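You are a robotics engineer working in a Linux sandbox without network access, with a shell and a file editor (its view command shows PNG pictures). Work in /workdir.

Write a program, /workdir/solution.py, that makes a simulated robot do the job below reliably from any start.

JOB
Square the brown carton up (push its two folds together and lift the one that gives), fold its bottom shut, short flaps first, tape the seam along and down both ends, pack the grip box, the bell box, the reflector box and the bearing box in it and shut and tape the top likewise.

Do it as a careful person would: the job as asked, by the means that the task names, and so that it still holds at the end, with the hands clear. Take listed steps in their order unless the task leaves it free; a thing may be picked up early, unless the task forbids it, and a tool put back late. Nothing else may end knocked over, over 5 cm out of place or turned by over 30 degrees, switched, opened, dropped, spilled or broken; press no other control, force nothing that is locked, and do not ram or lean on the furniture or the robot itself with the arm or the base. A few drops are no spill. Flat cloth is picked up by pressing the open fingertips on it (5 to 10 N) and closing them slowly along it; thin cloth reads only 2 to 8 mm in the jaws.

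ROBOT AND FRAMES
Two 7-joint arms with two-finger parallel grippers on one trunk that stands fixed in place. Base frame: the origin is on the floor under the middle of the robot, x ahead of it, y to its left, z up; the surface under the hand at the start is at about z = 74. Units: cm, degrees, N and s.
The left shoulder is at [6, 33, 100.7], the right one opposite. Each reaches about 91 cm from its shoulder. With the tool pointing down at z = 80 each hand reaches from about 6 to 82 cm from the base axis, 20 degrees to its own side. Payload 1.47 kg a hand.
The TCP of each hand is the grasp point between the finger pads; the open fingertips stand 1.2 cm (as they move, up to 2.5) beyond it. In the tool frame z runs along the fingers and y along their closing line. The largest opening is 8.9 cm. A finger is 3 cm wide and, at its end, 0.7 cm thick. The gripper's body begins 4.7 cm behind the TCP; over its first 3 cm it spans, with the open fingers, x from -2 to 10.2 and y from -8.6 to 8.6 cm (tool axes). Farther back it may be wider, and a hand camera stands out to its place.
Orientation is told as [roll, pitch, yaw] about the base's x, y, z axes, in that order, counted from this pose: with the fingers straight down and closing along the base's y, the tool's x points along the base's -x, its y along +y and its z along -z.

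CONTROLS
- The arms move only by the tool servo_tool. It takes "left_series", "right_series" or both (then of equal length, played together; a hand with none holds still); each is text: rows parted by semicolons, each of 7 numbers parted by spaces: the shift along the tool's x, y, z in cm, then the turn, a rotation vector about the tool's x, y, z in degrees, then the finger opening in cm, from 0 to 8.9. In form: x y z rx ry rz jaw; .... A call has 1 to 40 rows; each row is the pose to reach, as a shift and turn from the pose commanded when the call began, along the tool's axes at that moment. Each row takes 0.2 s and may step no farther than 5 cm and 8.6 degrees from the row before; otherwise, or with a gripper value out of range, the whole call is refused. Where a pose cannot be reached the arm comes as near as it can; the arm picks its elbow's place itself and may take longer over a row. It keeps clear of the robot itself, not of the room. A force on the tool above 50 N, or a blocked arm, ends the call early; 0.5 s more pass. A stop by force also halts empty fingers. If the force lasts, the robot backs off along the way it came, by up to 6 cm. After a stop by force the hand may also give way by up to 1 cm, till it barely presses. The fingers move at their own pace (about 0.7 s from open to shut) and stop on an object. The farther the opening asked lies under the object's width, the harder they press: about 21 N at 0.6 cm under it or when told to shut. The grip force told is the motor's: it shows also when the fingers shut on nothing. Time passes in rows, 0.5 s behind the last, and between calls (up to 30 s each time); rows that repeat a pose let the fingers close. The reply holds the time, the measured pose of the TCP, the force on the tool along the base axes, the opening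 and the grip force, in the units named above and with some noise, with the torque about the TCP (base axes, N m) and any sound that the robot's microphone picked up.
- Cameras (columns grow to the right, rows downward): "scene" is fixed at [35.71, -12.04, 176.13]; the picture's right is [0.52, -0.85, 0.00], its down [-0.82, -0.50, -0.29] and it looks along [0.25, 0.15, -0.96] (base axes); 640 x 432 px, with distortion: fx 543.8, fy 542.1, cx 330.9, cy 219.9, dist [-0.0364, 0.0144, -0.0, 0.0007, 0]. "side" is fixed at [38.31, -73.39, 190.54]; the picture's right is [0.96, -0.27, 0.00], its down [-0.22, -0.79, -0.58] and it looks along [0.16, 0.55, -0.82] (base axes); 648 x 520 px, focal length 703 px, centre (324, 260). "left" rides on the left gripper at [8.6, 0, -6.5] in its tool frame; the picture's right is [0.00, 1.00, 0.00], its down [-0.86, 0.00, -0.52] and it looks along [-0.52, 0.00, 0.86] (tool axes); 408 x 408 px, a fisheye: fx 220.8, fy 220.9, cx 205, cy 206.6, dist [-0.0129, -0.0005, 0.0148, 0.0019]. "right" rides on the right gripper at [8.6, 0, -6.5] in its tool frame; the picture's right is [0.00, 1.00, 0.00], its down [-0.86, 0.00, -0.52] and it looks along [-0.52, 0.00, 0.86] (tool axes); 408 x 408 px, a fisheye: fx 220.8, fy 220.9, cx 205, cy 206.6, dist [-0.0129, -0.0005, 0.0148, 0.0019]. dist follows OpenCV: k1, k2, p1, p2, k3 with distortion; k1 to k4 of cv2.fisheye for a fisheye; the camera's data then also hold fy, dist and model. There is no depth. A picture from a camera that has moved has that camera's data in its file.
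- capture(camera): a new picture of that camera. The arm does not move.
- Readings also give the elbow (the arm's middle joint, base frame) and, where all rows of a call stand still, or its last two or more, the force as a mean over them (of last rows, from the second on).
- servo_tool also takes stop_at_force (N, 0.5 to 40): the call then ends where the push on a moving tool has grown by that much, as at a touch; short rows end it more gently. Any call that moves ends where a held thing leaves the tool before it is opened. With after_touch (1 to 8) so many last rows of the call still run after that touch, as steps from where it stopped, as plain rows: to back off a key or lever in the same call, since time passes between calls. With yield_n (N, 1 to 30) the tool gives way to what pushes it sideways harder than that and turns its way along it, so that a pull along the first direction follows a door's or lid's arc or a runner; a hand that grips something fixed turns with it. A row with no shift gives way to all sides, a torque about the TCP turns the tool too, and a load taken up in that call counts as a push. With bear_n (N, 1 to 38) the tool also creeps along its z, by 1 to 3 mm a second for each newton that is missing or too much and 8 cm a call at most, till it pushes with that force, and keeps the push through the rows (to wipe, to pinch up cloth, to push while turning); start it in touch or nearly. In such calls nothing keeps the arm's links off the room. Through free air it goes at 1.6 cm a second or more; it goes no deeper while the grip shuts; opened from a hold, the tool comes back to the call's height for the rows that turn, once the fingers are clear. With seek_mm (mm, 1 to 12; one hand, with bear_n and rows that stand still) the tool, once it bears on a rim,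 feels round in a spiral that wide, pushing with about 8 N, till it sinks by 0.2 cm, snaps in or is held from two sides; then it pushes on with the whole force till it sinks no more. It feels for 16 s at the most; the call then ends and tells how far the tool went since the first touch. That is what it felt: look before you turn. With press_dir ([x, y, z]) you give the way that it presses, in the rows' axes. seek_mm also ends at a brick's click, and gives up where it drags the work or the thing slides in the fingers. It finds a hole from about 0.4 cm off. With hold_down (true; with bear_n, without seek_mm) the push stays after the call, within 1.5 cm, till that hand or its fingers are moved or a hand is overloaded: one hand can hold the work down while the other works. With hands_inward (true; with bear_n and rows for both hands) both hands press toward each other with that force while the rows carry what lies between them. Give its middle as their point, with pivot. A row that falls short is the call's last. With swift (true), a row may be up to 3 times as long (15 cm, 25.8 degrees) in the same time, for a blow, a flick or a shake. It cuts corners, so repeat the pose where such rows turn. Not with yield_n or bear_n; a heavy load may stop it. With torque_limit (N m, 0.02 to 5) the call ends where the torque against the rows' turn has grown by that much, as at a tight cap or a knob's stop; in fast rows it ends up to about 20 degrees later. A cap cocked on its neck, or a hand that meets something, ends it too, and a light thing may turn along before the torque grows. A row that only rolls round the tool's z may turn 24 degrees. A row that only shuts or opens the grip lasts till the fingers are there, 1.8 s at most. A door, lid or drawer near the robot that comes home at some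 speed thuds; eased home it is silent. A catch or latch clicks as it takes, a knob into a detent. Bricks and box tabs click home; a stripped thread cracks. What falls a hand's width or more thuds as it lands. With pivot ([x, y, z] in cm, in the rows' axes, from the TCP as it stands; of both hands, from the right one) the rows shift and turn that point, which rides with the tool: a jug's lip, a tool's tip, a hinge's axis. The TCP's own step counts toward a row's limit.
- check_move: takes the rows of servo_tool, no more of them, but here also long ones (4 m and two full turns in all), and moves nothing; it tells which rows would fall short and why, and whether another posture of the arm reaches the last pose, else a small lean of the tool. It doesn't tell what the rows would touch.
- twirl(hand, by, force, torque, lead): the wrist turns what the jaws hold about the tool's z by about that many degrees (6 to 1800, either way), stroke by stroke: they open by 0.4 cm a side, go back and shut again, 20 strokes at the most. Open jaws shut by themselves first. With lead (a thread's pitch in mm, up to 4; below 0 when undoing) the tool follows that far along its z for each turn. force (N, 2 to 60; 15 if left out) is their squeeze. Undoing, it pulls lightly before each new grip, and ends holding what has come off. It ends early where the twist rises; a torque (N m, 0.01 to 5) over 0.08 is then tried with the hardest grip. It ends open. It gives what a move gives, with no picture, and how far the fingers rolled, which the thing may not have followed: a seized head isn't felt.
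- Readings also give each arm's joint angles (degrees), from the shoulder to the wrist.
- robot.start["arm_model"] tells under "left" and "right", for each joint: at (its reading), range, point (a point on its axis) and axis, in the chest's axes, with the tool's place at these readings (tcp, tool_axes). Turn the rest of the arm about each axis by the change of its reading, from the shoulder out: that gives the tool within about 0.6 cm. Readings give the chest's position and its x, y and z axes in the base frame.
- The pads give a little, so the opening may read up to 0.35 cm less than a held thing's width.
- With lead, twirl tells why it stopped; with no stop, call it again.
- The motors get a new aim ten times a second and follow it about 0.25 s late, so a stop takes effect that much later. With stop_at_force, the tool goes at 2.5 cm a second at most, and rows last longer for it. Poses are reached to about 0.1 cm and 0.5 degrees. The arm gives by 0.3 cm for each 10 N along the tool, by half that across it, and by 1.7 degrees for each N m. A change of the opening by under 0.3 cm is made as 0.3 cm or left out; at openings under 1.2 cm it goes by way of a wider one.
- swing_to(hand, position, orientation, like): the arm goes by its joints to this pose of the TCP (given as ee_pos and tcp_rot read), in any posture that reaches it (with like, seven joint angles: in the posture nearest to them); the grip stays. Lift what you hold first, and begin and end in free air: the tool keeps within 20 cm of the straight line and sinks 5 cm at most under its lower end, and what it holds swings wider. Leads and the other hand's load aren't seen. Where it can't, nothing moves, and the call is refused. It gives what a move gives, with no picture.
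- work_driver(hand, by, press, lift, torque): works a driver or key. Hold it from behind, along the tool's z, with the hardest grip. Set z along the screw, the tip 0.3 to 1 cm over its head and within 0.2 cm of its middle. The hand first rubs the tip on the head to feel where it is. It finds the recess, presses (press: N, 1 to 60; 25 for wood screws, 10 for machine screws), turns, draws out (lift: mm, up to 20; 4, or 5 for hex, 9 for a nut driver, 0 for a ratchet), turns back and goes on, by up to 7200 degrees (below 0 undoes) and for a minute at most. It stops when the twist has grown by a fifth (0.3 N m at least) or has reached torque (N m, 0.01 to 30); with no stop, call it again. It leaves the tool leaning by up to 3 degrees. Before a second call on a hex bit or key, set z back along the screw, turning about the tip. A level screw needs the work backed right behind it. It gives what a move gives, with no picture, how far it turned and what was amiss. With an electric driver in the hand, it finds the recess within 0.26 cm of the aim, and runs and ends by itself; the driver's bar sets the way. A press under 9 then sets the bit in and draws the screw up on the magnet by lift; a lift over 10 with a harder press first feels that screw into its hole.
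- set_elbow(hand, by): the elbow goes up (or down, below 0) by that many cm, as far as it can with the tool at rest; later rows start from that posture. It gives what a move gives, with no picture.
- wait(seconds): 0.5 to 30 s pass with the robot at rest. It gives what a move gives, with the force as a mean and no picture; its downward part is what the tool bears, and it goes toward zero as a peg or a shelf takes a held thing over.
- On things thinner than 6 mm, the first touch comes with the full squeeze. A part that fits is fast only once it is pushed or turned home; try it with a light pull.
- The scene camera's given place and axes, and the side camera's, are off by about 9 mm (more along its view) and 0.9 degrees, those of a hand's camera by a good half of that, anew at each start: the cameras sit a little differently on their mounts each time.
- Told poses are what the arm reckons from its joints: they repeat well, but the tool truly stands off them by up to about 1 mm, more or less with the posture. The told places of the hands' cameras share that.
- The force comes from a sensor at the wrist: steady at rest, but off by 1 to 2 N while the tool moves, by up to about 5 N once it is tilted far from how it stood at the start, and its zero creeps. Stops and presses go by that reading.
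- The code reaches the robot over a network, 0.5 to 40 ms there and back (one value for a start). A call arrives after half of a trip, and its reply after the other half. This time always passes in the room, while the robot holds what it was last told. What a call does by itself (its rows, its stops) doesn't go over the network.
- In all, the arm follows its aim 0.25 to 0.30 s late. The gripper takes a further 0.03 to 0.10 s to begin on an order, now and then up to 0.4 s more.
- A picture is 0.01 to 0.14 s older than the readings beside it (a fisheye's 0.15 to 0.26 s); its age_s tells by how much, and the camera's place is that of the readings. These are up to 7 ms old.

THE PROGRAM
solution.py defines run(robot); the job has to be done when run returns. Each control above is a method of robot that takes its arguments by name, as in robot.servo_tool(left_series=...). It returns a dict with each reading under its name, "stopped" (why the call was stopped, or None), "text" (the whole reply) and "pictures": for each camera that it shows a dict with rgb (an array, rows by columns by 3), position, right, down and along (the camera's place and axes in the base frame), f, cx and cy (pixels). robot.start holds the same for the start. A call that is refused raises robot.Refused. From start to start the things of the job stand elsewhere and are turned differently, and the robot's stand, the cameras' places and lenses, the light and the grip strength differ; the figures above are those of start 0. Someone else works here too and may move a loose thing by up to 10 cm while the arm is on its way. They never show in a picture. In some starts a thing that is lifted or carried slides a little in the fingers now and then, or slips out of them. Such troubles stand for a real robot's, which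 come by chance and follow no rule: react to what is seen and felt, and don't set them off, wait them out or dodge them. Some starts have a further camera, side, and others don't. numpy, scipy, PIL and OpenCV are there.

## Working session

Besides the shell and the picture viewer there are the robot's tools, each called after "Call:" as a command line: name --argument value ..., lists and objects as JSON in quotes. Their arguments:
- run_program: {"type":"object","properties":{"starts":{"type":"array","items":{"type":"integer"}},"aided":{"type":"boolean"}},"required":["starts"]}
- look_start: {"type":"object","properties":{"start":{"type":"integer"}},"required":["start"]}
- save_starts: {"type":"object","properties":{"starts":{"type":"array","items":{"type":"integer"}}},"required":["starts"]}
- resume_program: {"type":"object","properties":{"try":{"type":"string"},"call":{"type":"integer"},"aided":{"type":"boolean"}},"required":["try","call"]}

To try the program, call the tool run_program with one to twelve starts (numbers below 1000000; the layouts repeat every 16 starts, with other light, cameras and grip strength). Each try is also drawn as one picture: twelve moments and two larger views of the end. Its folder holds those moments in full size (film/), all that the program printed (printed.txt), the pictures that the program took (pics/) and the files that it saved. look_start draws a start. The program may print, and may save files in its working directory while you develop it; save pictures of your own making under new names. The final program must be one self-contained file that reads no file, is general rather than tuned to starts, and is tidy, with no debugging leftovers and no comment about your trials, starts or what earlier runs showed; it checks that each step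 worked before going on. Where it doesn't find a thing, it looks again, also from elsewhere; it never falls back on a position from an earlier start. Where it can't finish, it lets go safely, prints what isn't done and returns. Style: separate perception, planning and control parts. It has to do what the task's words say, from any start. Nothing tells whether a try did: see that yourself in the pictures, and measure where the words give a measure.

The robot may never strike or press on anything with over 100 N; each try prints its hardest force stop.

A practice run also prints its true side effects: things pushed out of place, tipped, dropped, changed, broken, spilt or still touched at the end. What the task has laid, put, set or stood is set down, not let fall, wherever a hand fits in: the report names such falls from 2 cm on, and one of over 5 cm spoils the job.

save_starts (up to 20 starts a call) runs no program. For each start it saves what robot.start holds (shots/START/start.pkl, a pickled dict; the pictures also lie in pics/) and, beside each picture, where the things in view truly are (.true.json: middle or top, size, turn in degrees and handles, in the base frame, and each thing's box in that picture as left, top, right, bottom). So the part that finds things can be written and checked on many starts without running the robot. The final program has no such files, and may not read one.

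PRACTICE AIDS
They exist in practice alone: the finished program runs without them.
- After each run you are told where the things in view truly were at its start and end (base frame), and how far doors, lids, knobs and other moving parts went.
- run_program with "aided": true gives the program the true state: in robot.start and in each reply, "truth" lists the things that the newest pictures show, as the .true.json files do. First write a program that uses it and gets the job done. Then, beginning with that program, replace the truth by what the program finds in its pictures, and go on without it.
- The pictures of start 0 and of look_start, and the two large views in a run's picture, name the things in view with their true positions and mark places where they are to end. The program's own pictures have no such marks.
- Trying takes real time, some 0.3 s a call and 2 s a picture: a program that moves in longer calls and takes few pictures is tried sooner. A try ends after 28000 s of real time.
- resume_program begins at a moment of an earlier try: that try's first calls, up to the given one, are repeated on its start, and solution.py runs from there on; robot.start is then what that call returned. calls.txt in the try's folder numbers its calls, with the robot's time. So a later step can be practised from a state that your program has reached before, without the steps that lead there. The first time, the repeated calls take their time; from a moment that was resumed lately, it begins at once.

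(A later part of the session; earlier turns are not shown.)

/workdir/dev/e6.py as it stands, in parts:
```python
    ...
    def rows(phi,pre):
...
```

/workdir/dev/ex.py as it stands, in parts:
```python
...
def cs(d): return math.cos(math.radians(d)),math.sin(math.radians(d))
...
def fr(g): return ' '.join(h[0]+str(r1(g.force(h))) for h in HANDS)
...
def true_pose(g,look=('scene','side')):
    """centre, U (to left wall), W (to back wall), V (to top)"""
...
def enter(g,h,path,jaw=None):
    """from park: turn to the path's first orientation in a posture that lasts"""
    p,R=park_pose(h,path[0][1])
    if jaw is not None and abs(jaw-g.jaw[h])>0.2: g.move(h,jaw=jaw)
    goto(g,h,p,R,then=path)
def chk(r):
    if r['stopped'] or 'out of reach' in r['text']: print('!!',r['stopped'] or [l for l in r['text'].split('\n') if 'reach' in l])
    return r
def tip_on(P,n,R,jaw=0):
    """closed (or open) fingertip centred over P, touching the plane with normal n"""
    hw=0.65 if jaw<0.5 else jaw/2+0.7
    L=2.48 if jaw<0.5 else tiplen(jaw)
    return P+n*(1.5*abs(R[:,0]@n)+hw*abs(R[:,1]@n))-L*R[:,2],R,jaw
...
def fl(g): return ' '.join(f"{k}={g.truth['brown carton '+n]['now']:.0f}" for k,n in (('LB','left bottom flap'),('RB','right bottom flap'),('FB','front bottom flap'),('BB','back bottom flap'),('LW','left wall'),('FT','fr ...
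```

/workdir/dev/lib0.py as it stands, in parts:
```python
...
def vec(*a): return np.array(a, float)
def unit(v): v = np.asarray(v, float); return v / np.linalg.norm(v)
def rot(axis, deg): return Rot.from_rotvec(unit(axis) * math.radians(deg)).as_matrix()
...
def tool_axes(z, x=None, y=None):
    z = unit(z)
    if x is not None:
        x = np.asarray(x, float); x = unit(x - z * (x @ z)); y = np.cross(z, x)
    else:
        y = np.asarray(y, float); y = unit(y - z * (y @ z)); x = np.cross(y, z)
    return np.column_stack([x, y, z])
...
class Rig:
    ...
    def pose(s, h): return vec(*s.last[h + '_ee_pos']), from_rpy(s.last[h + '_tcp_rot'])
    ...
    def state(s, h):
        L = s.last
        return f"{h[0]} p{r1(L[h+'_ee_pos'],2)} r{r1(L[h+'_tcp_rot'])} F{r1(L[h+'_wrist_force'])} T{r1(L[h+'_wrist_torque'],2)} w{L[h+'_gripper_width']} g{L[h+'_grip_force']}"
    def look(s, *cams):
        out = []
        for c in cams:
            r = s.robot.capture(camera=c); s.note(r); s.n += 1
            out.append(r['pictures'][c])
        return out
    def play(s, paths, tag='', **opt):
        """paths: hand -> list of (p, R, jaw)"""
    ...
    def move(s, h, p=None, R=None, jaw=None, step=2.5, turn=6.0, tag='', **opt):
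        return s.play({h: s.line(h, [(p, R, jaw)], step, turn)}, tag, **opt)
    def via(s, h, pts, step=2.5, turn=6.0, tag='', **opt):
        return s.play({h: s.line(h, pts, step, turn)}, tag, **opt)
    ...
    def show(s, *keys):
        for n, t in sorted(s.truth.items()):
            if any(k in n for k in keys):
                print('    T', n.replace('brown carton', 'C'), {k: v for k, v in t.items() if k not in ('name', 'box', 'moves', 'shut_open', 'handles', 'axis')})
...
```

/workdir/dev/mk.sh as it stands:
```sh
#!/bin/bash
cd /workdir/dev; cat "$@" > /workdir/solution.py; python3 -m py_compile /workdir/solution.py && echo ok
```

Call:
resume_program --try "018_start14" --call 87 --aided true

```text
start 14: the program ran to its end; ended at 276 s after 59 calls; force stops 0; side effects: none; picture: runs/021_start14/film.png
truly, at the start (base frame, cm): grip box middle [65.0, 16.5, 75.9], turned -90.0 degrees; brown carton inside top [54.2, -13.0, 81.3], turned -90.0 degrees; bell box middle [52.0, 16.5, 76.4], turned -90.0 degrees; reflector box middle [52.0, 7.2, 75.7], turned -90.0 degrees; bearing box middle [64.5, 7.2, 75.9], turned -90.0 degrees; brown carton front bottom flap middle [50.1, -13.0, 74.2], turned to 0.0 degrees (shut 90.0, open 0.0); brown carton left bottom flap middle [50.5, -10.0, 74.8], turned to 0.0 degrees (shut 90.0, open 0.0); brown carton back bottom flap middle [50.1, -27.0, 75.1], turned to 0.0 degrees (shut 90.0, open 0.0); brown carton left wall middle [58.5, -10.0, 74.8], turned to 2.0 degrees (shut 90.0, open 0.0); brown carton right bottom flap middle [50.5, -30.0, 74.4], turned to -0.0 degrees (shut 90.0, open 0.0); brown carton back wall middle [58.5, -27.0, 75.1], turned to 178.0 degrees (shut 90.0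, open 0.0); brown carton right wall middle [58.5, -30.0, 74.4], turned to 2.0 degrees (shut 90.0, open 0.0); brown carton left top flap middle [66.4, -10.0, 74.8], turned to 0.0 degrees (shut 90.0, open 0.0); brown carton front top flap middle [66.8, -13.0, 74.2], turned to 0.0 degrees (shut 90.0, open 0.0); brown carton back top flap middle [66.8, -27.0, 75.1], turned to 0.0 degrees (shut 90.0, open 0.0); black spares tray middle [59.5, 12.0, 74.7], turned -90.0 degrees
truly, at the end (base frame, cm): brown carton middle [55.5, -27.2, 85.9], turned -23.0 degrees; grip box middle [65.0, 16.5, 75.9], turned -90.0 degrees; brown carton inside top [58.2, -20.5, 90.1], turned -23.0 degrees; bell box middle [52.0, 16.5, 76.4], turned -90.0 degrees; reflector box middle [52.0, 7.2, 75.7], turned -90.0 degrees; bearing box middle [64.5, 7.2, 75.9], turned -90.0 degrees; brown carton front bottom flap middle [56.5, -24.6, 93.0], turned to 50.6 degrees (shut 90.0, open 0.0); brown carton left bottom flap middle [52.2, -18.1, 90.5], turned to 87.3 degrees (shut 90.0, open 0.0); brown carton back bottom flap middle [60.1, -16.5, 93.0], turned to 50.0 degrees (shut 90.0, open 0.0); brown carton left wall middle [48.9, -16.6, 85.9], turned to 89.3 degrees (shut 90.0, open 0.0); brown carton right bottom flap middle [64.5, -23.1, 89.7], turned to 100.0 degrees (shut 90.0, open 0.0); brown carton back wall middle [61.1, -14.0, 85.9], turned to 90.7 degrees (shut 90.0, open 0.0); brown carton left top flap middle [48.9, -16.6, 77.9], turned to 0.0 degrees (shut 90.0, open 0.0); brown carton right wall middle [67.7, -24.5, 85.9], turned to 89.3 degrees (shut 90.0, open 0.0); brown carton front top flap middle [55.5, -27.1, 77.5], turned to 1.0 degrees (shut 90.0, open 0.0); brown carton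 back top flap middle [61.1, -14.0, 77.5], turned to 0.2 degrees (shut 90.0, open 0.0)
truly, parts that move: brown carton front bottom flap turns from 90 (shut) to 0 (open) degrees: 0 at the start, 0 to 86.4 on the way, 50.6 at the end; brown carton left bottom flap turns from 90 (shut) to 0 (open) degrees: 0 at the start, 0 to 135.3 on the way, 87.3 at the end; brown carton back bottom flap turns from 90 (shut) to 0 (open) degrees: 0 at the start, 0 to 85.3 on the way, 50 at the end; brown carton left wall turns from 90 (shut) to 0 (open) degrees: 2 at the start, 2 to 90 on the way, 89.3 at the end; brown carton right bottom flap turns from 90 (shut) to 0 (open) degrees: -0 at the start, -0 to 164.4 on the way, 100 at the end; brown carton back wall turns from 90 (shut) to 0 (open) degrees: 178 at the start, 90 to 178 on the way, 90.7 at the end; brown carton right wall turns from 90 (shut) to 0 (open) degrees: 2 at the start, 2 to 90 on the way, 89.3 at the end; brown carton left top flap turns from 90 (shut) to 0 (open) degrees: 0 at the start, 0 to 0 on the way, 0 at the end
2.5 r-2.0 n2.7 r-0.1 LB=135 RB=153 FB=0 BB=0 LW=87 FT=0 BT=1 [57.2, -19.9, 90.4]-19.0
143 n2.4 r-1.0 n2.5 r-0.1 LB=135 RB=153 FB=0 BB=0 LW=87 FT=0 BT=1 [57.2, -19.9, 90.4]-19.0
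100 n0.9 r0.0 n0.1 r-0.4 LB=98 RB=101 FB=0 BB=0 LW=87 FT=0 BT=1 [57.2, -19.9, 90.4]-19.0
80 n0.1 r0.0 n-0.0 r-0.5 LB=82 RB=100 FB=0 BB=0 LW=87 FT=0 BT=1 [57.2, -19.9, 90.4]-19.0
65 n0.2 r0.2 n0.1 r-0.4 LB=82 RB=100 FB=0 BB=0 LW=87 FT=0 BT=1 [57.2, -19.9, 90.4]-19.0
  pose [58.3, -20.41, 85.89] U [-0.93, 0.37, 0.0] V [-0.0, -0.0, -1.0] n 9 e 0.61
    ANG BB=0 BT=1? BW=93 FB=0 FT=0 LB=82 LT=0 LW=87 RB=100 RT=-0? RW=87 | C ([55.5, -27.0, 85.9], -21.0, 90) | in ([58.0, -20.3, 90.1], -21.0)
  pose [58.3, -20.41, 85.89] U [-0.93, 0.37, 0.0] V [-0.0, -0.0, -1.0] n 9 e 0.61
[-0.9304893   0.36631908  0.        ] [ 0.36631908  0.9304893  -0.        ]
[34] 228.9 swing  l p[37.57, 18.57, 112.54] r[43.3, 13.7, 171.5] F[0.1, 0.0, -0.3] T[-0.06, 0.02, -0.03] w0.0 g16.4 [-2.4, -35.2, -1.4, 133.4, 44.6, 82.6, -23.9] 
[35] 230.6 swing  r p[42.08, -26.6, 111.65] r[-41.8, 0.0, 158.6] F[-0.5, 1.6, 0.2] T[-0.15, -0.07, -0.09] w0.0 g15.9 [-9.1, -32.5, -4.0, 132.3, 40.5, 76.5, 0.2] 
l[0.2, 0.1, 0.0] r[-0.4, 1.4, 0.4]
0 n-0.2 r-0.1 n0.2 r-0.4 LB=82 RB=100 FB=0 BB=0 LW=87 FT=0 BT=1 [58.0, -20.3, 90.1]-21.0
10 n2.9 r-1.5 n3.1 r-1.1 LB=82 RB=100 FB=6 BB=6 LW=88 FT=0 BT=1 [58.2, -20.3, 90.2]-21.0
20 n5.7 r-2.3 n6.0 r-2.3 LB=82 RB=100 FB=13 BB=12 LW=89 FT=0 BT=1 [58.3, -20.3, 90.1]-22.0
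30 n6.5 r-3.6 n6.9 r-3.0 LB=83 RB=100 FB=22 BB=21 LW=90 FT=0 BT=1 [58.5, -20.4, 90.1]-22.0
45 n5.2 r-3.5 n5.6 r-3.3 LB=86 RB=100 FB=41 BB=38 LW=90 FT=1 BT=0 [58.4, -20.6, 90.1]-23.0
60 n6.2 r-4.1 n6.0 r-4.1 LB=87 RB=100 FB=53 BB=50 LW=89 FT=1 BT=0 [58.4, -20.6, 90.1]-23.0
75 n5.5 r-4.8 n5.2 r-4.4 LB=88 RB=100 FB=67 BB=63 LW=89 FT=1 BT=0 [58.4, -20.6, 90.1]-23.0
90 n4.8 r-4.2 n4.9 r-4.4 LB=89 RB=100 FB=81 BB=80 LW=89 FT=1 BT=0 [58.4, -20.6, 90.1]-23.0
94 n4.7 r-3.9 n4.8 r-4.1 LB=89 RB=100 FB=86 BB=84 LW=89 FT=1 BT=0 [58.4, -20.6, 90.1]-23.0
70 n1.5 r0.6 n1.5 r0.3 LB=88 RB=100 FB=68 BB=67 LW=89 FT=1 BT=0 [58.2, -20.6, 90.1]-23.0
50 n-0.1 r-0.2 n0.3 r-0.3 LB=87 RB=100 FB=51 BB=50 LW=89 FT=1 BT=0 [58.2, -20.5, 90.1]-23.0
35 n-0.3 r0.1 n-0.1 r-0.2 LB=87 RB=100 FB=51 BB=50 LW=89 FT=1 BT=0 [58.2, -20.5, 90.1]-23.0
  pose [58.3, -20.58, 85.9] U [-0.92, 0.39, 0.0] V [-0.0, -0.0, -1.0] n 10 e 0.20
    ANG BB=50 BT=0 BW=91 FB=51 FT=1 LB=87 LT=0 LW=89 RB=100 RT=-0? RW=89 | C ([55.5, -27.2, 85.9], -23.0, 90) | in ([58.2, -20.5, 90.1], -23.0)
```

```bash
cd /workdir; head -16 runs/021_start14/printed.txt | cut -c1-200; python3 dev/mont.py 21 left,right,side -4: 2 1.2; tail -1 runs/021_start14/calls.txt
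```

```text
{'left': array([ 49.5, -17. ,  90.3]), 'right': array([ 68.7, -23.8,  90.3])} [-0.94262723  0.33384714  0.        ]
[4] 139.2 swing  l p[50.94, 30.7, 111.05] r[-0.3, 40.0, 160.2] F[0.0, -0.3, -0.2] T[0.02, -0.01, 0.03] w0.0 g16.2 [-1.5, -31.9, 0.1, 138.7, 22.1, 37.2, -34.4] 
[6] 144.6 swing  r p[40.09, -43.44, 105.66] r[-0.1, 10.1, 160.3] F[0.1, 0.0, 0.0] T[0.01, 0.01, -0.02] w0.0 g16.3 [-12.0, -32.5, -3.7, 134.5, -2.9, 67.9, 5.2] 
l[-0.2, -0.2, -0.5] r[-0.3, 0.0, 0.2]
0 n0.4 r0.3 n0.6 r-0.3 LB=2 RB=2 FB=0 BB=0 LW=82 FT=0 BT=1 [57.9, -20.0, 90.1]-19.0
60 n4.0 r-0.6 n5.6 r-0.2 LB=69 RB=37 FB=0 BB=0 LW=87 FT=0 BT=1 [56.6, -19.7, 90.1]-19.0
100 n2.9 r-1.4 n3.7 r-0.5 LB=94 RB=99 FB=0 BB=0 LW=87 FT=0 BT=1 [56.7, -19.7, 90.1]-19.0
130 n2.8 r-0.7 n8.3 r-2.1 LB=122 RB=146 FB=0 BB=0 LW=87 FT=-1 BT=1 [57.1, -19.8, 90.4]-19.0
143 n2.5 r-1.0 n5.2 r-0.7 LB=133 RB=164 FB=0 BB=0 LW=87 FT=-0 BT=1 [57.2, -19.9, 90.4]-19.0
143 n2.1 r-0.3 n4.2 r-0.9 LB=133 RB=164 FB=0 BB=0 LW=87 FT=-0 BT=1 [57.2, -19.9, 90.4]-19.0
100 n1.1 r-0.2 n0.8 r-0.9 LB=97 RB=102 FB=0 BB=0 LW=87 FT=0 BT=1 [57.2, -19.9, 90.4]-19.0
80 n0.5 r0.1 n0.2 r-0.4 LB=82 RB=100 FB=0 BB=0 LW=87 FT=0 BT=1 [57.2, -19.9, 90.4]-19.0
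65 n0.4 r0.2 n-0.1 r-0.3 LB=80 RB=100 FB=0 BB=0 LW=87 FT=0 BT=1 [57.2, -19.9, 90.4]-19.0
143 n2.5 r-2.0 n2.7 r-0.1 LB=135 RB=153 FB=0 BB=0 LW=87 FT=0 BT=1 [57.2, -19.9, 90.4]-19.0
143 n2.4 r-1.0 n2.5 r-0.1 LB=135 RB=153 FB=0 BB=0 LW=87 FT=0 BT=1 [57.2, -19.9, 90.4]-19.0
100 n0.9 r0.0 n0.1 r-0.4 LB=98 RB=101 FB=0 BB=0 LW=87 FT=0 BT=1 [57.2, -19.9, 90.4]-19.0
['168_side.png', '170_left.png', '171_right.png', '180_side.png'] (1248, 1556, 3)
146 276.1 s capture
```

View /tmp/m.png

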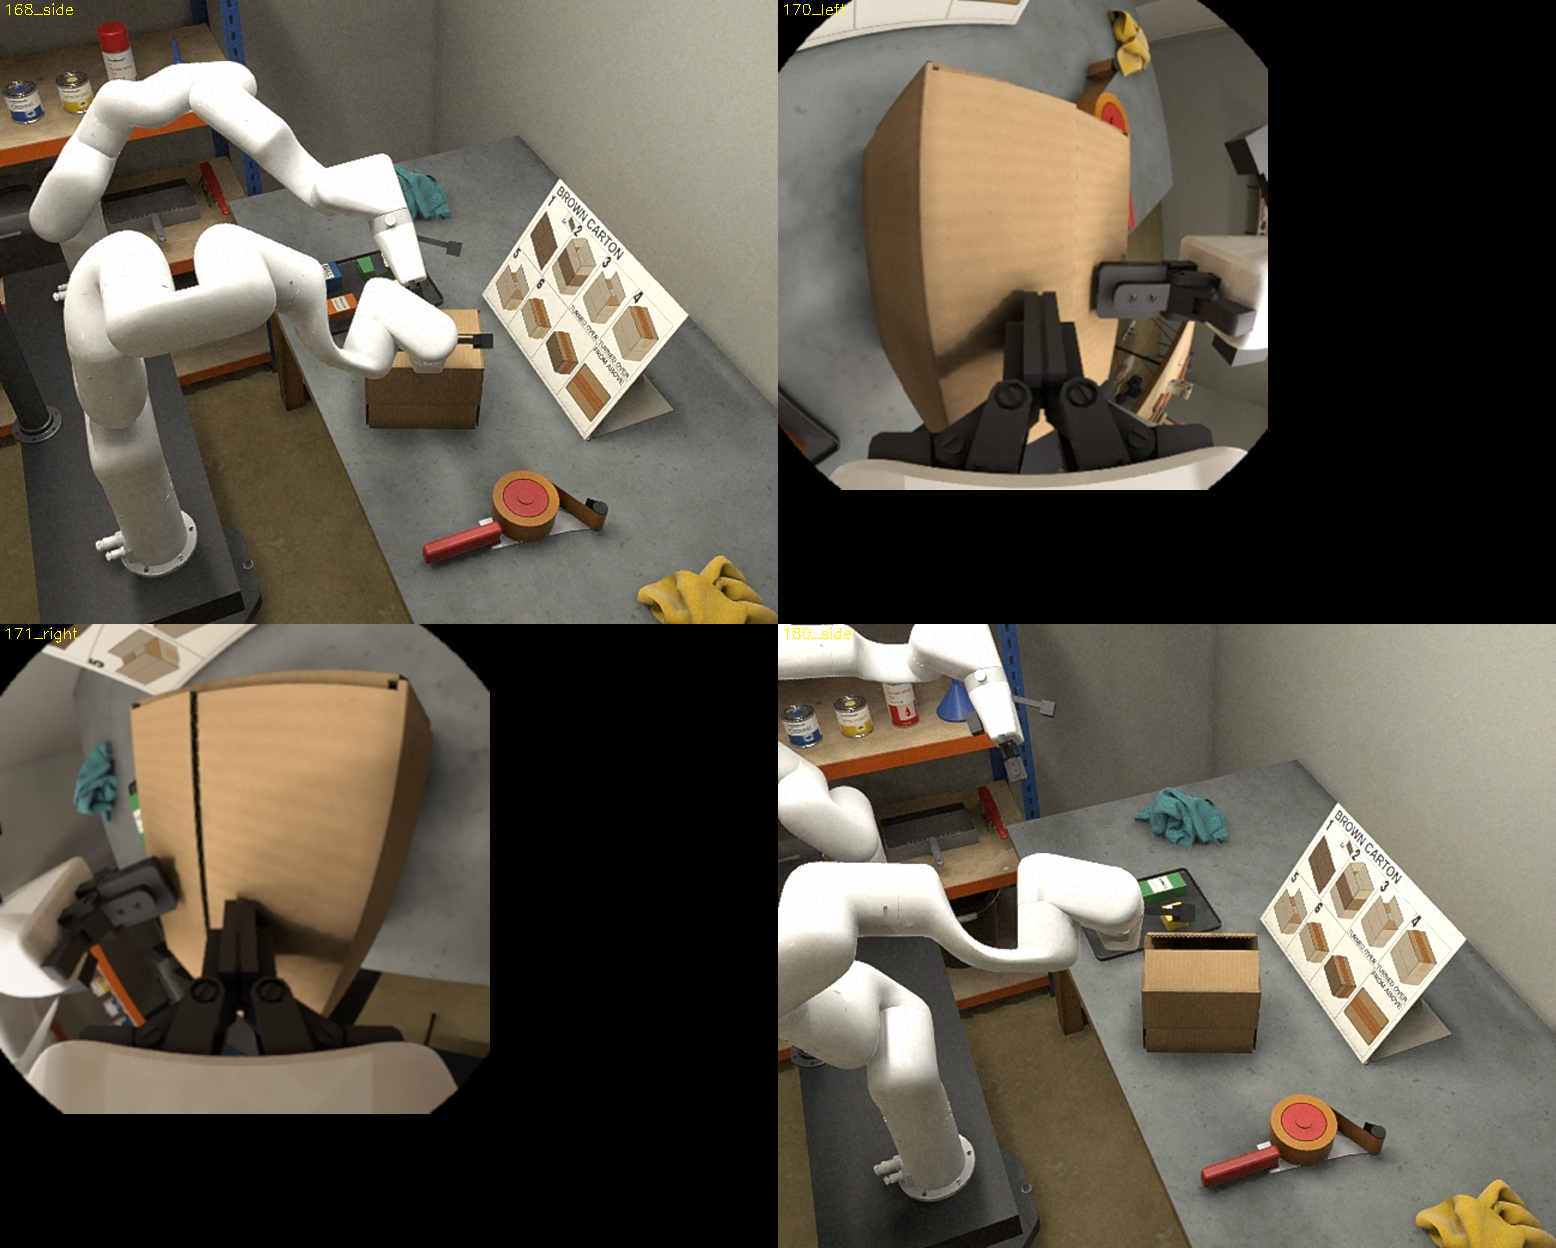

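```bash
cd /workdir/dev
cat >> ex.py <<'E'
def gun_true(g):
    """gun origin, ex from truth"""
    t=g.truth['red tape gun']; return t
E
cat > e14.py <<'E'
def run(robot):
    g = Rig(robot); g.verbose=False
    c,U,Wd,V=true_pose(g); U=unit(U*[1,1,0]); S=np.cross(U,Z)
    ex=rot(Z,-2)@X; ey=np.cross(Z,ex); H=vec(60.3,-51.5,77.2)-9.15*ex-1.5*ey+5*ex
    RO=vec(18.3,3.6,0.3)
    Ra=tool_axes(-Z,x=ex)
    def gp(cen,theta):
        R=tool_axes(S,x=-U*cs(theta)[0]-Z*cs(theta)[1]); return cen-R@RO,R,0
    Rb=gp(H,35)[1]
    foot=vec(RO[0],RO[1],3.2); P=H+Ra@foot
    w=Rot.from_matrix(Ra.T@Rb).as_rotvec(); rows=[]
    for s in np.linspace(0,0.75,17)[1:]:
        R=Ra@Rot.from_rotvec(w*s).as_matrix(); tilt=math.acos(-R[2,2])
        rows.append((P+Z*(1.2*math.sin(tilt)-0.2)-R@foot,R,0))
    top=c+Z*5.1
    start=top-U*13.5-Z*4.5
    path=[(H+14*Z,Ra),(H,Ra)]+rows[3::4]+[gp(top-U*10+Z*8,60),gp(start,88),gp(top+Z*1.2,60),gp(top+U*11.5-Z*4,45)]
    enter(g,'right',path,5)
    g.via('right',[(H+14*Z,Ra)],step=4); g.look('right'); g.show('gun'); print(g.truth['red tape gun'])
    g.move('right',H,step=1.5); g.move('right',jaw=0); print(g.state('right'))
    g.look('right')
    chk(g.play({'right':rows})); print(g.state('right'))
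    g.move('right',g.cmd['right'][0]+16*Z,step=1.5)
    chk(g.via('right',[gp(top-U*10+Z*8-S*12,50),gp(top-U*13.5+Z*4,88)],step=2,turn=4))
    g.look('right','side','scene'); print(g.state('right'),g.last['right_joint angles']); print(g.truth['red tape gun'])
    p,R=g.pose('right'); t=g.truth['red tape gun']
    print('centre in tool',R.T@(vec(*t['centre'])-p),'handle',R.T@(vec(*t['handles'][0])-p))
    def hold(tpos,up):
        R=tool_axes(-Z*cs(50)[0]-U*cs(50)[1],x=-U)
        p,R,j=tip_on(top+U*tpos+Z*up,Z,R,5.5); return p,R,j
    enter(g,'left',[hold(3,8),hold(3,0)],5.5)
    chk(g.via('left',[hold(3,12),hold(3,4.5)],step=3))
    for up in (3,2,1,0.5,0,-0.3,-0.6):
        chk(g.via('left',[hold(3,up),hold(3,up),hold(3,up)],step=0.5)); print(up,fr(g),fl(g),g.pose('left')[0]-g.cmd['left'][0])
    g.look('left','side','scene')
E
./mk.sh lib0.py kin.py ex.py e14.py
```

```text
ok
```

Call:
resume_program --try "021_start14" --call 146 --aided true

```text
start 14: the program ran to its end; ended at 315 s after 28 calls; force stops 0; side effects: carton back bottom is still touched; carton front bottom is still touched; tape gun is still touched; picture: runs/022_start14/film.png
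truly, at the start (base frame, cm): grip box middle [65.0, 16.5, 75.9], turned -90.0 degrees; brown carton inside top [54.2, -13.0, 81.3], turned -90.0 degrees; bell box middle [52.0, 16.5, 76.4], turned -90.0 degrees; reflector box middle [52.0, 7.2, 75.7], turned -90.0 degrees; bearing box middle [64.5, 7.2, 75.9], turned -90.0 degrees; brown carton front bottom flap middle [50.1, -13.0, 74.2], turned to 0.0 degrees (shut 90.0, open 0.0); brown carton left bottom flap middle [50.5, -10.0, 74.8], turned to 0.0 degrees (shut 90.0, open 0.0); brown carton back bottom flap middle [50.1, -27.0, 75.1], turned to 0.0 degrees (shut 90.0, open 0.0); brown carton left wall middle [58.5, -10.0, 74.8], turned to 2.0 degrees (shut 90.0, open 0.0); brown carton right bottom flap middle [50.5, -30.0, 74.4], turned to -0.0 degrees (shut 90.0, open 0.0); brown carton back wall middle [58.5, -27.0, 75.1], turned to 178.0 degrees (shut 90.0, open 0.0); brown carton right wall middle [58.5, -30.0, 74.4], turned to 2.0 degrees (shut 90.0, open 0.0); brown carton left top flap middle [66.4, -10.0, 74.8], turned to 0.0 degrees (shut 90.0, open 0.0); brown carton front top flap middle [66.8, -13.0, 74.2], turned to 0.0 degrees (shut 90.0, open 0.0); brown carton back top flap middle [66.8, -27.0, 75.1], turned to 0.0 degrees (shut 90.0, open 0.0); black spares tray middle [59.5, 12.0, 74.7], turned -90.0 degrees
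truly, at the end (base frame, cm): brown carton middle [55.5, -27.2, 85.9], turned -23.0 degrees; grip box middle [65.0, 16.5, 75.9], turned -90.0 degrees; brown carton inside top [58.2, -20.5, 90.1], turned -23.0 degrees; bell box middle [52.0, 16.5, 76.4], turned -90.0 degrees; reflector box middle [52.0, 7.2, 75.7], turned -90.0 degrees; bearing box middle [64.5, 7.2, 75.9], turned -90.0 degrees; brown carton left bottom flap middle [52.2, -18.1, 90.4], turned to 89.4 degrees (shut 90.0, open 0.0); brown carton front bottom flap middle [56.9, -23.9, 91.0], turned to 85.6 degrees (shut 90.0, open 0.0); brown carton back bottom flap middle [59.8, -17.2, 90.9], turned to 86.1 degrees (shut 90.0, open 0.0); red tape gun middle [75.3, -27.6, 109.2], turned 6.0 degrees; brown carton left wall middle [48.9, -16.6, 85.9], turned to 89.3 degrees (shut 90.0, open 0.0); brown carton back wall middle [61.1, -14.0, 85.9], turned to 90.7 degrees (shut 90.0, open 0.0); brown carton right bottom flap middle [64.5, -23.1, 89.7], turned to 100.0 degrees (shut 90.0, open 0.0); brown carton right wall middle [67.7, -24.5, 85.9], turned to 89.3 degrees (shut 90.0, open 0.0); brown carton left top flap middle [48.9, -16.6, 77.9], turned to 0.0 degrees (shut 90.0, open 0.0); brown carton front top flap middle [55.5, -27.1, 77.5], turned to 0.9 degrees (shut 90.0, open 0.0)
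truly, parts that move: brown carton front bottom flap turns from 90 (shut) to 0 (open) degrees: 0 at the start, 0 to 86.4 on the way, 85.6 at the end; brown carton left bottom flap turns from 90 (shut) to 0 (open) degrees: 0 at the start, 0 to 135.3 on the way, 89.4 at the end; brown carton back bottom flap turns from 90 (shut) to 0 (open) degrees: 0 at the start, 0 to 86.1 on the way, 86.1 at the end; brown carton left wall turns from 90 (shut) to 0 (open) degrees: 2 at the start, 2 to 90 on the way, 89.3 at the end; brown carton right bottom flap turns from 90 (shut) to 0 (open) degrees: -0 at the start, -0 to 164.4 on the way, 100 at the end; brown carton back wall turns from 90 (shut) to 0 (open) degrees: 178 at the start, 90 to 178 on the way, 90.7 at the end; brown carton right wall turns from 90 (shut) to 0 (open) degrees: 2 at the start, 2 to 90 on the way, 89.3 at the end; brown carton left top flap turns from 90 (shut) to 0 (open) degrees: 0 at the start, 0 to 0 on the way, 0 at the end
3, -20.58, 85.9] U [-0.92, 0.39, 0.0] V [-0.0, -0.0, -1.0] n 10 e 0.20
POSTURE right 15.0 (array([-12., -33.,  -4., 132.,  -2.,  80., -13.]), array([ -5., -32.,   4., 169., 108.,  77.,  -4.]), np.float64(0.0), -14)
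[4] 279.0 swing  r p[36.03, -41.99, 105.29] r[-0.1, 0.1, 178.0] F[0.2, 0.3, 0.0] T[-0.05, 0.03, 0.0] w4.95 g0.2 [-11.6, -32.7, -4.0, 132.5, -2.0, 80.1, -12.5] 
    T red tape gun {'centre': [60.3, -51.5, 76.9], 'size': [30.7, 12.5, 5.8], 'yaw': -2.0, 'tilt': 0, 'foot_top_z': [74.0, 79.8], 't': 281.8}
{'name': 'red tape gun', 'centre': [60.3, -51.5, 76.9], 'size': [30.7, 12.5, 5.8], 'yaw': -2.0, 'tilt': 0, 'foot_top_z': [74.0, 79.8], 'handles': [[50.9, -53.0, 76.9]], 't': 281.8}
r p[56.09, -52.85, 77.18] r[0.0, 0.1, 177.8] F[0.5, -0.9, 0.2] T[-0.04, -0.04, -0.11] w2.2 g19.7
r p[60.01, -52.53, 86.58] r[-66.7, -24.2, 156.6] F[-1.0, 2.1, -3.8] T[-0.04, 0.18, -0.2] w2.2 g19.6
r p[73.4, -27.27, 113.43] r[-88.0, -87.8, 155.2] F[-1.5, 1.8, -4.1] T[0.09, 0.04, -0.31] w2.2 g19.6 [-30.0, 30.8, 20.2, 84.8, 84.9, 76.4, 63.5]
{'name': 'red tape gun', 'centre': [75.3, -27.7, 109.2], 'size': [30.7, 12.5, 5.8], 'yaw': 7.0, 'tilt': 91, 'foot_top_z': [93.6, 124.8], 'handles': [[73.3, -27.0, 118.5]], 't': 298.0}
centre in tool [ 4.30001635 -1.75448678  0.34559446] handle [-5.07409524e+00  2.15759703e-03  2.03353888e-01]
[17] 301.1 swing  l p[53.44, 28.62, 114.07] r[0.2, 49.7, 157.2] F[-0.2, 0.3, -0.4] T[-0.07, -0.04, -0.03] w5.48 g0.2 [-0.2, -30.2, 1.3, 137.3, 35.9, 30.1, -46.1] 
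3 l[0.5, -0.3, 2.2] r[-1.0, 2.1, -4.6] LB=87 RB=100 FB=53 BB=53 LW=89 FT=1 BT=0 [58.2, -20.6, 90.1]-23.0 [0.02410658 0.01815551 0.11421494]
2 l[-0.2, 0.0, 4.2] r[-1.2, 2.2, -4.6] LB=88 RB=100 FB=61 BB=62 LW=89 FT=1 BT=0 [58.2, -20.6, 90.1]-23.0 [ 0.03410658 -0.06184449  0.19421494]
1 l[0.1, -0.1, 6.6] r[-1.2, 2.1, -4.5] LB=88 RB=100 FB=69 BB=69 LW=89 FT=1 BT=0 [58.2, -20.5, 90.1]-23.0 [ 0.04410658 -0.03184449  0.49421494]
0.5 l[-0.5, 0.1, 7.2] r[-1.1, 2.2, -4.6] LB=89 RB=100 FB=74 BB=75 LW=89 FT=1 BT=0 [58.2, -20.5, 90.1]-23.0 [ 0.04410658 -0.05184449  0.53421494]
0 l[1.2, -0.4, 7.9] r[-1.1, 1.9, -4.5] LB=89 RB=100 FB=79 BB=80 LW=89 FT=1 BT=0 [58.2, -20.5, 90.1]-23.0 [ 0.06410658 -0.07184449  0.63421494]
-0.3 l[0.4, 0.1, 8.8] r[-1.0, 2.1, -4.7] LB=89 RB=100 FB=82 BB=83 LW=89 FT=1 BT=0 [58.2, -20.5, 90.1]-23.0 [ 0.08410658 -0.08184449  0.66421494]
-0.6 l[0.1, 0.2, 9.3] r[-1.2, 2.2, -4.4] LB=89 RB=100 FB=86 BB=86 LW=89 FT=1 BT=0 [58.2, -20.5, 90.1]-23.0 [ 0.08410658 -0.08184449  0.69421494]
```

```bash
cd /workdir; ls; ls dev; cat dev/lib0.py
```

```text
__pycache__
dev
pics
runs
shots
solution.py
start0
camlib.py
e1.py
e10.py
e11.py
e12.py
e13.py
e14.py
e2.py
e3.py
e4.py
e5.py
e6.py
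e7.py
e8.py
e9.py
ex.py
kin.py
lib0.py
mk.sh
mont.py
import math, pickle, json, time
import numpy as np, cv2
from scipy.spatial.transform import Rotation, Rotation as Rot

R0 = np.diag([-1.0, 1.0, -1.0])
X, Y, Z = np.eye(3)
def vec(*a): return np.array(a, float)
def unit(v): v = np.asarray(v, float); return v / np.linalg.norm(v)
def rot(axis, deg): return Rot.from_rotvec(unit(axis) * math.radians(deg)).as_matrix()
def from_rpy(rpy): return Rot.from_euler('xyz', rpy, degrees=True).as_matrix() @ R0
def to_rpy(R): return Rot.from_matrix(R @ R0.T).as_euler('xyz', degrees=True)
def angle_between(Ra, Rb): return math.degrees(Rot.from_matrix(Ra.T @ Rb).magnitude())
def tool_axes(z, x=None, y=None):
    z = unit(z)
    if x is not None:
        x = np.asarray(x, float); x = unit(x - z * (x @ z)); y = np.cross(z, x)
    else:
        y = np.asarray(y, float); y = unit(y - z * (y @ z)); x = np.cross(y, z)
    return np.column_stack([x, y, z])
def r1(v, n=1): return np.round(np.asarray(v, float), n).tolist()
def short(t):
    if not t: return ''
    return 'TOUCH' if 'as much as was asked' in t else t[:110]
HANDS = ('left', 'right')

class Rig:
    def __init__(s, robot):
        s.robot = robot; s.last = robot.start; s.truth = {}; s.n = 0; s.verbose = True; s.lenient = True
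        s.cmd = {h: s.pose(h) for h in HANDS}
        s.jaw = {h: min(8.9, s.last[h + '_gripper_width']) for h in HANDS}
        s.note(robot.start)
    def note(s, r):
        if 'clock' in r: s.last = r
        t = r.get('truth')
        if t:
            if isinstance(t, dict): t = t.get('things', t)
            for k in t: s.truth[k['name']] = dict(k, t=s.last['clock'])
    def pose(s, h): return vec(*s.last[h + '_ee_pos']), from_rpy(s.last[h + '_tcp_rot'])
    def force(s, h): return vec(*s.last[h + '_wrist_force'])
    def state(s, h):
        L = s.last
        return f"{h[0]} p{r1(L[h+'_ee_pos'],2)} r{r1(L[h+'_tcp_rot'])} F{r1(L[h+'_wrist_force'])} T{r1(L[h+'_wrist_torque'],2)} w{L[h+'_gripper_width']} g{L[h+'_grip_force']}"
    def look(s, *cams):
        out = []
        for c in cams:
            r = s.robot.capture(camera=c); s.note(r); s.n += 1
            out.append(r['pictures'][c])
        return out
    def play(s, paths, tag='', **opt):
        """paths: hand -> list of (p, R, jaw)"""
        n = max(len(v) for v in paths.values())
        for i in range(0, n, 40):
            kw = {}; ends = {}
            for h, rows in paths.items():
                rows = (rows + [rows[-1]] * (n - len(rows)))[i:i + 40]
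                p0, Rc = s.cmd[h]; txt = []
                for p, R, j in rows:
                    d = Rc.T @ (p - p0); w = Rot.from_matrix(Rc.T @ R).as_rotvec(degrees=True)
                    txt.append(' '.join(f'{v:.3f}' for v in (*d, *w, j)))
                kw[h + '_series'] = '; '.join(txt); ends[h] = rows[-1]
            r = s.robot.servo_tool(**kw, **opt); s.note(r); s.n += 1
            for h, (p, R, j) in ends.items():
                s.jaw[h] = j
                pm, Rm = s.pose(h)
                if r['stopped'] or 'bear_n' in opt or 'yield_n' in opt or (h + ' hand out of reach') in r['text']: s.cmd[h] = (pm, Rm)
                else: s.cmd[h] = (p, R)
            if s.verbose:
                print(f"[{s.n}] {r['clock']:.1f} {tag}", ' | '.join(s.state(h) + f" e{np.linalg.norm(s.pose(h)[0]-ends[h][0]):.2f}" for h in paths), short(r['stopped']))
                extra = [l for l in r['text'].split('\n') if l and not l.startswith(('left_', 'right_', 'chest', 'clock', 'stop')) and 'joints allow' not in l]
                if extra: print('      ', ' / '.join(extra)[:400])
            if r['stopped'] and 'held thing left' in r['stopped'] and s.lenient:
                k = int(r['stopped'].split('row ')[1].split()[0].strip(':'))
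                rest = {h: (v + [v[-1]] * (n - len(v)))[i + k - 1:] for h, v in paths.items()}
                rest = {h: s.line(h, v) for h, v in rest.items()}
                return s.play(rest, tag + '+', **opt)
            if r['stopped']: break
        return r
    def line(s, h, pts, step=2.5, turn=6.0, start=None):
        p0, Ra = start or s.cmd[h]; j0 = s.jaw[h]; rows = []
        for q in pts:
            p = p0 if q[0] is None else np.asarray(q[0], float)
            R = Ra if len(q) < 2 or q[1] is None else q[1]
            j = j0 if len(q) < 3 or q[2] is None else q[2]
            n = max(1, math.ceil(np.linalg.norm(p - p0) / step), math.ceil(angle_between(Ra, R) / turn))
            w = Rot.from_matrix(Ra.T @ R).as_rotvec()
            for k in range(1, n + 1):
                rows.append((p0 + (p - p0) * k / n, Ra @ Rot.from_rotvec(w * k / n).as_matrix(), j))
            p0, Ra, j0 = p, R, j
        return rows
    def move(s, h, p=None, R=None, jaw=None, step=2.5, turn=6.0, tag='', **opt):
        return s.play({h: s.line(h, [(p, R, jaw)], step, turn)}, tag, **opt)
    def via(s, h, pts, step=2.5, turn=6.0, tag='', **opt):
        return s.play({h: s.line(h, pts, step, turn)}, tag, **opt)
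    def both(s, L, Rr, step=2.5, turn=6.0, tag='', **opt):
        return s.play({'left': s.line('left', L, step, turn), 'right': s.line('right', Rr, step, turn)}, tag, **opt)
    def swing(s, h, p, R, like=None, tag=''):
        kw = dict(hand=h, position=r1(p, 3), orientation=r1(to_rpy(R), 3))
        if like is not None: kw['like'] = r1(like)
        r = s.robot.swing_to(**kw); s.note(r); s.n += 1; s.cmd[h] = (np.asarray(p, float), R)
        print(f"[{s.n}] {r['clock']:.1f} swing {tag}", s.state(h), r[h + '_joint angles'], r['stopped'] or '')
        return r
    def wait(s, t):
        r = s.robot.wait(seconds=t); s.note(r); s.n += 1; return r
    def cam_at(s, h, eye, target, xhint):
        """tool pose that puts the hand camera at eye looking at target"""
        a = unit(np.asarray(target, float) - eye)
        C = tool_axes(a, x=xhint)
        R = C @ rot(Y, 31.1)
        return np.asarray(eye, float) - R @ vec(8.6, 0, -6.5), R
    def show(s, *keys):
        for n, t in sorted(s.truth.items()):
            if any(k in n for k in keys):
                print('    T', n.replace('brown carton', 'C'), {k: v for k, v in t.items() if k not in ('name', 'box', 'moves', 'shut_open', 'handles', 'axis')})
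    def flaps(s):
        o = []
        for n, t in sorted(s.truth.items()):
            if 'now' in t and 'carton' in n:
                w = n.split(); o.append(''.join(x[0] for x in w[2:4]).upper() + f"={t['now']:.0f}" + ('' if t['t'] >= s.last['clock'] - 3 else '?'))
        c = s.truth.get('brown carton'); i = s.truth.get('brown carton inside')
        print('    ANG', ' '.join(o), '| C', c and (c['centre'], c['yaw'], c['tilt']), '| in', i and (i['top'], i['yaw']))
```

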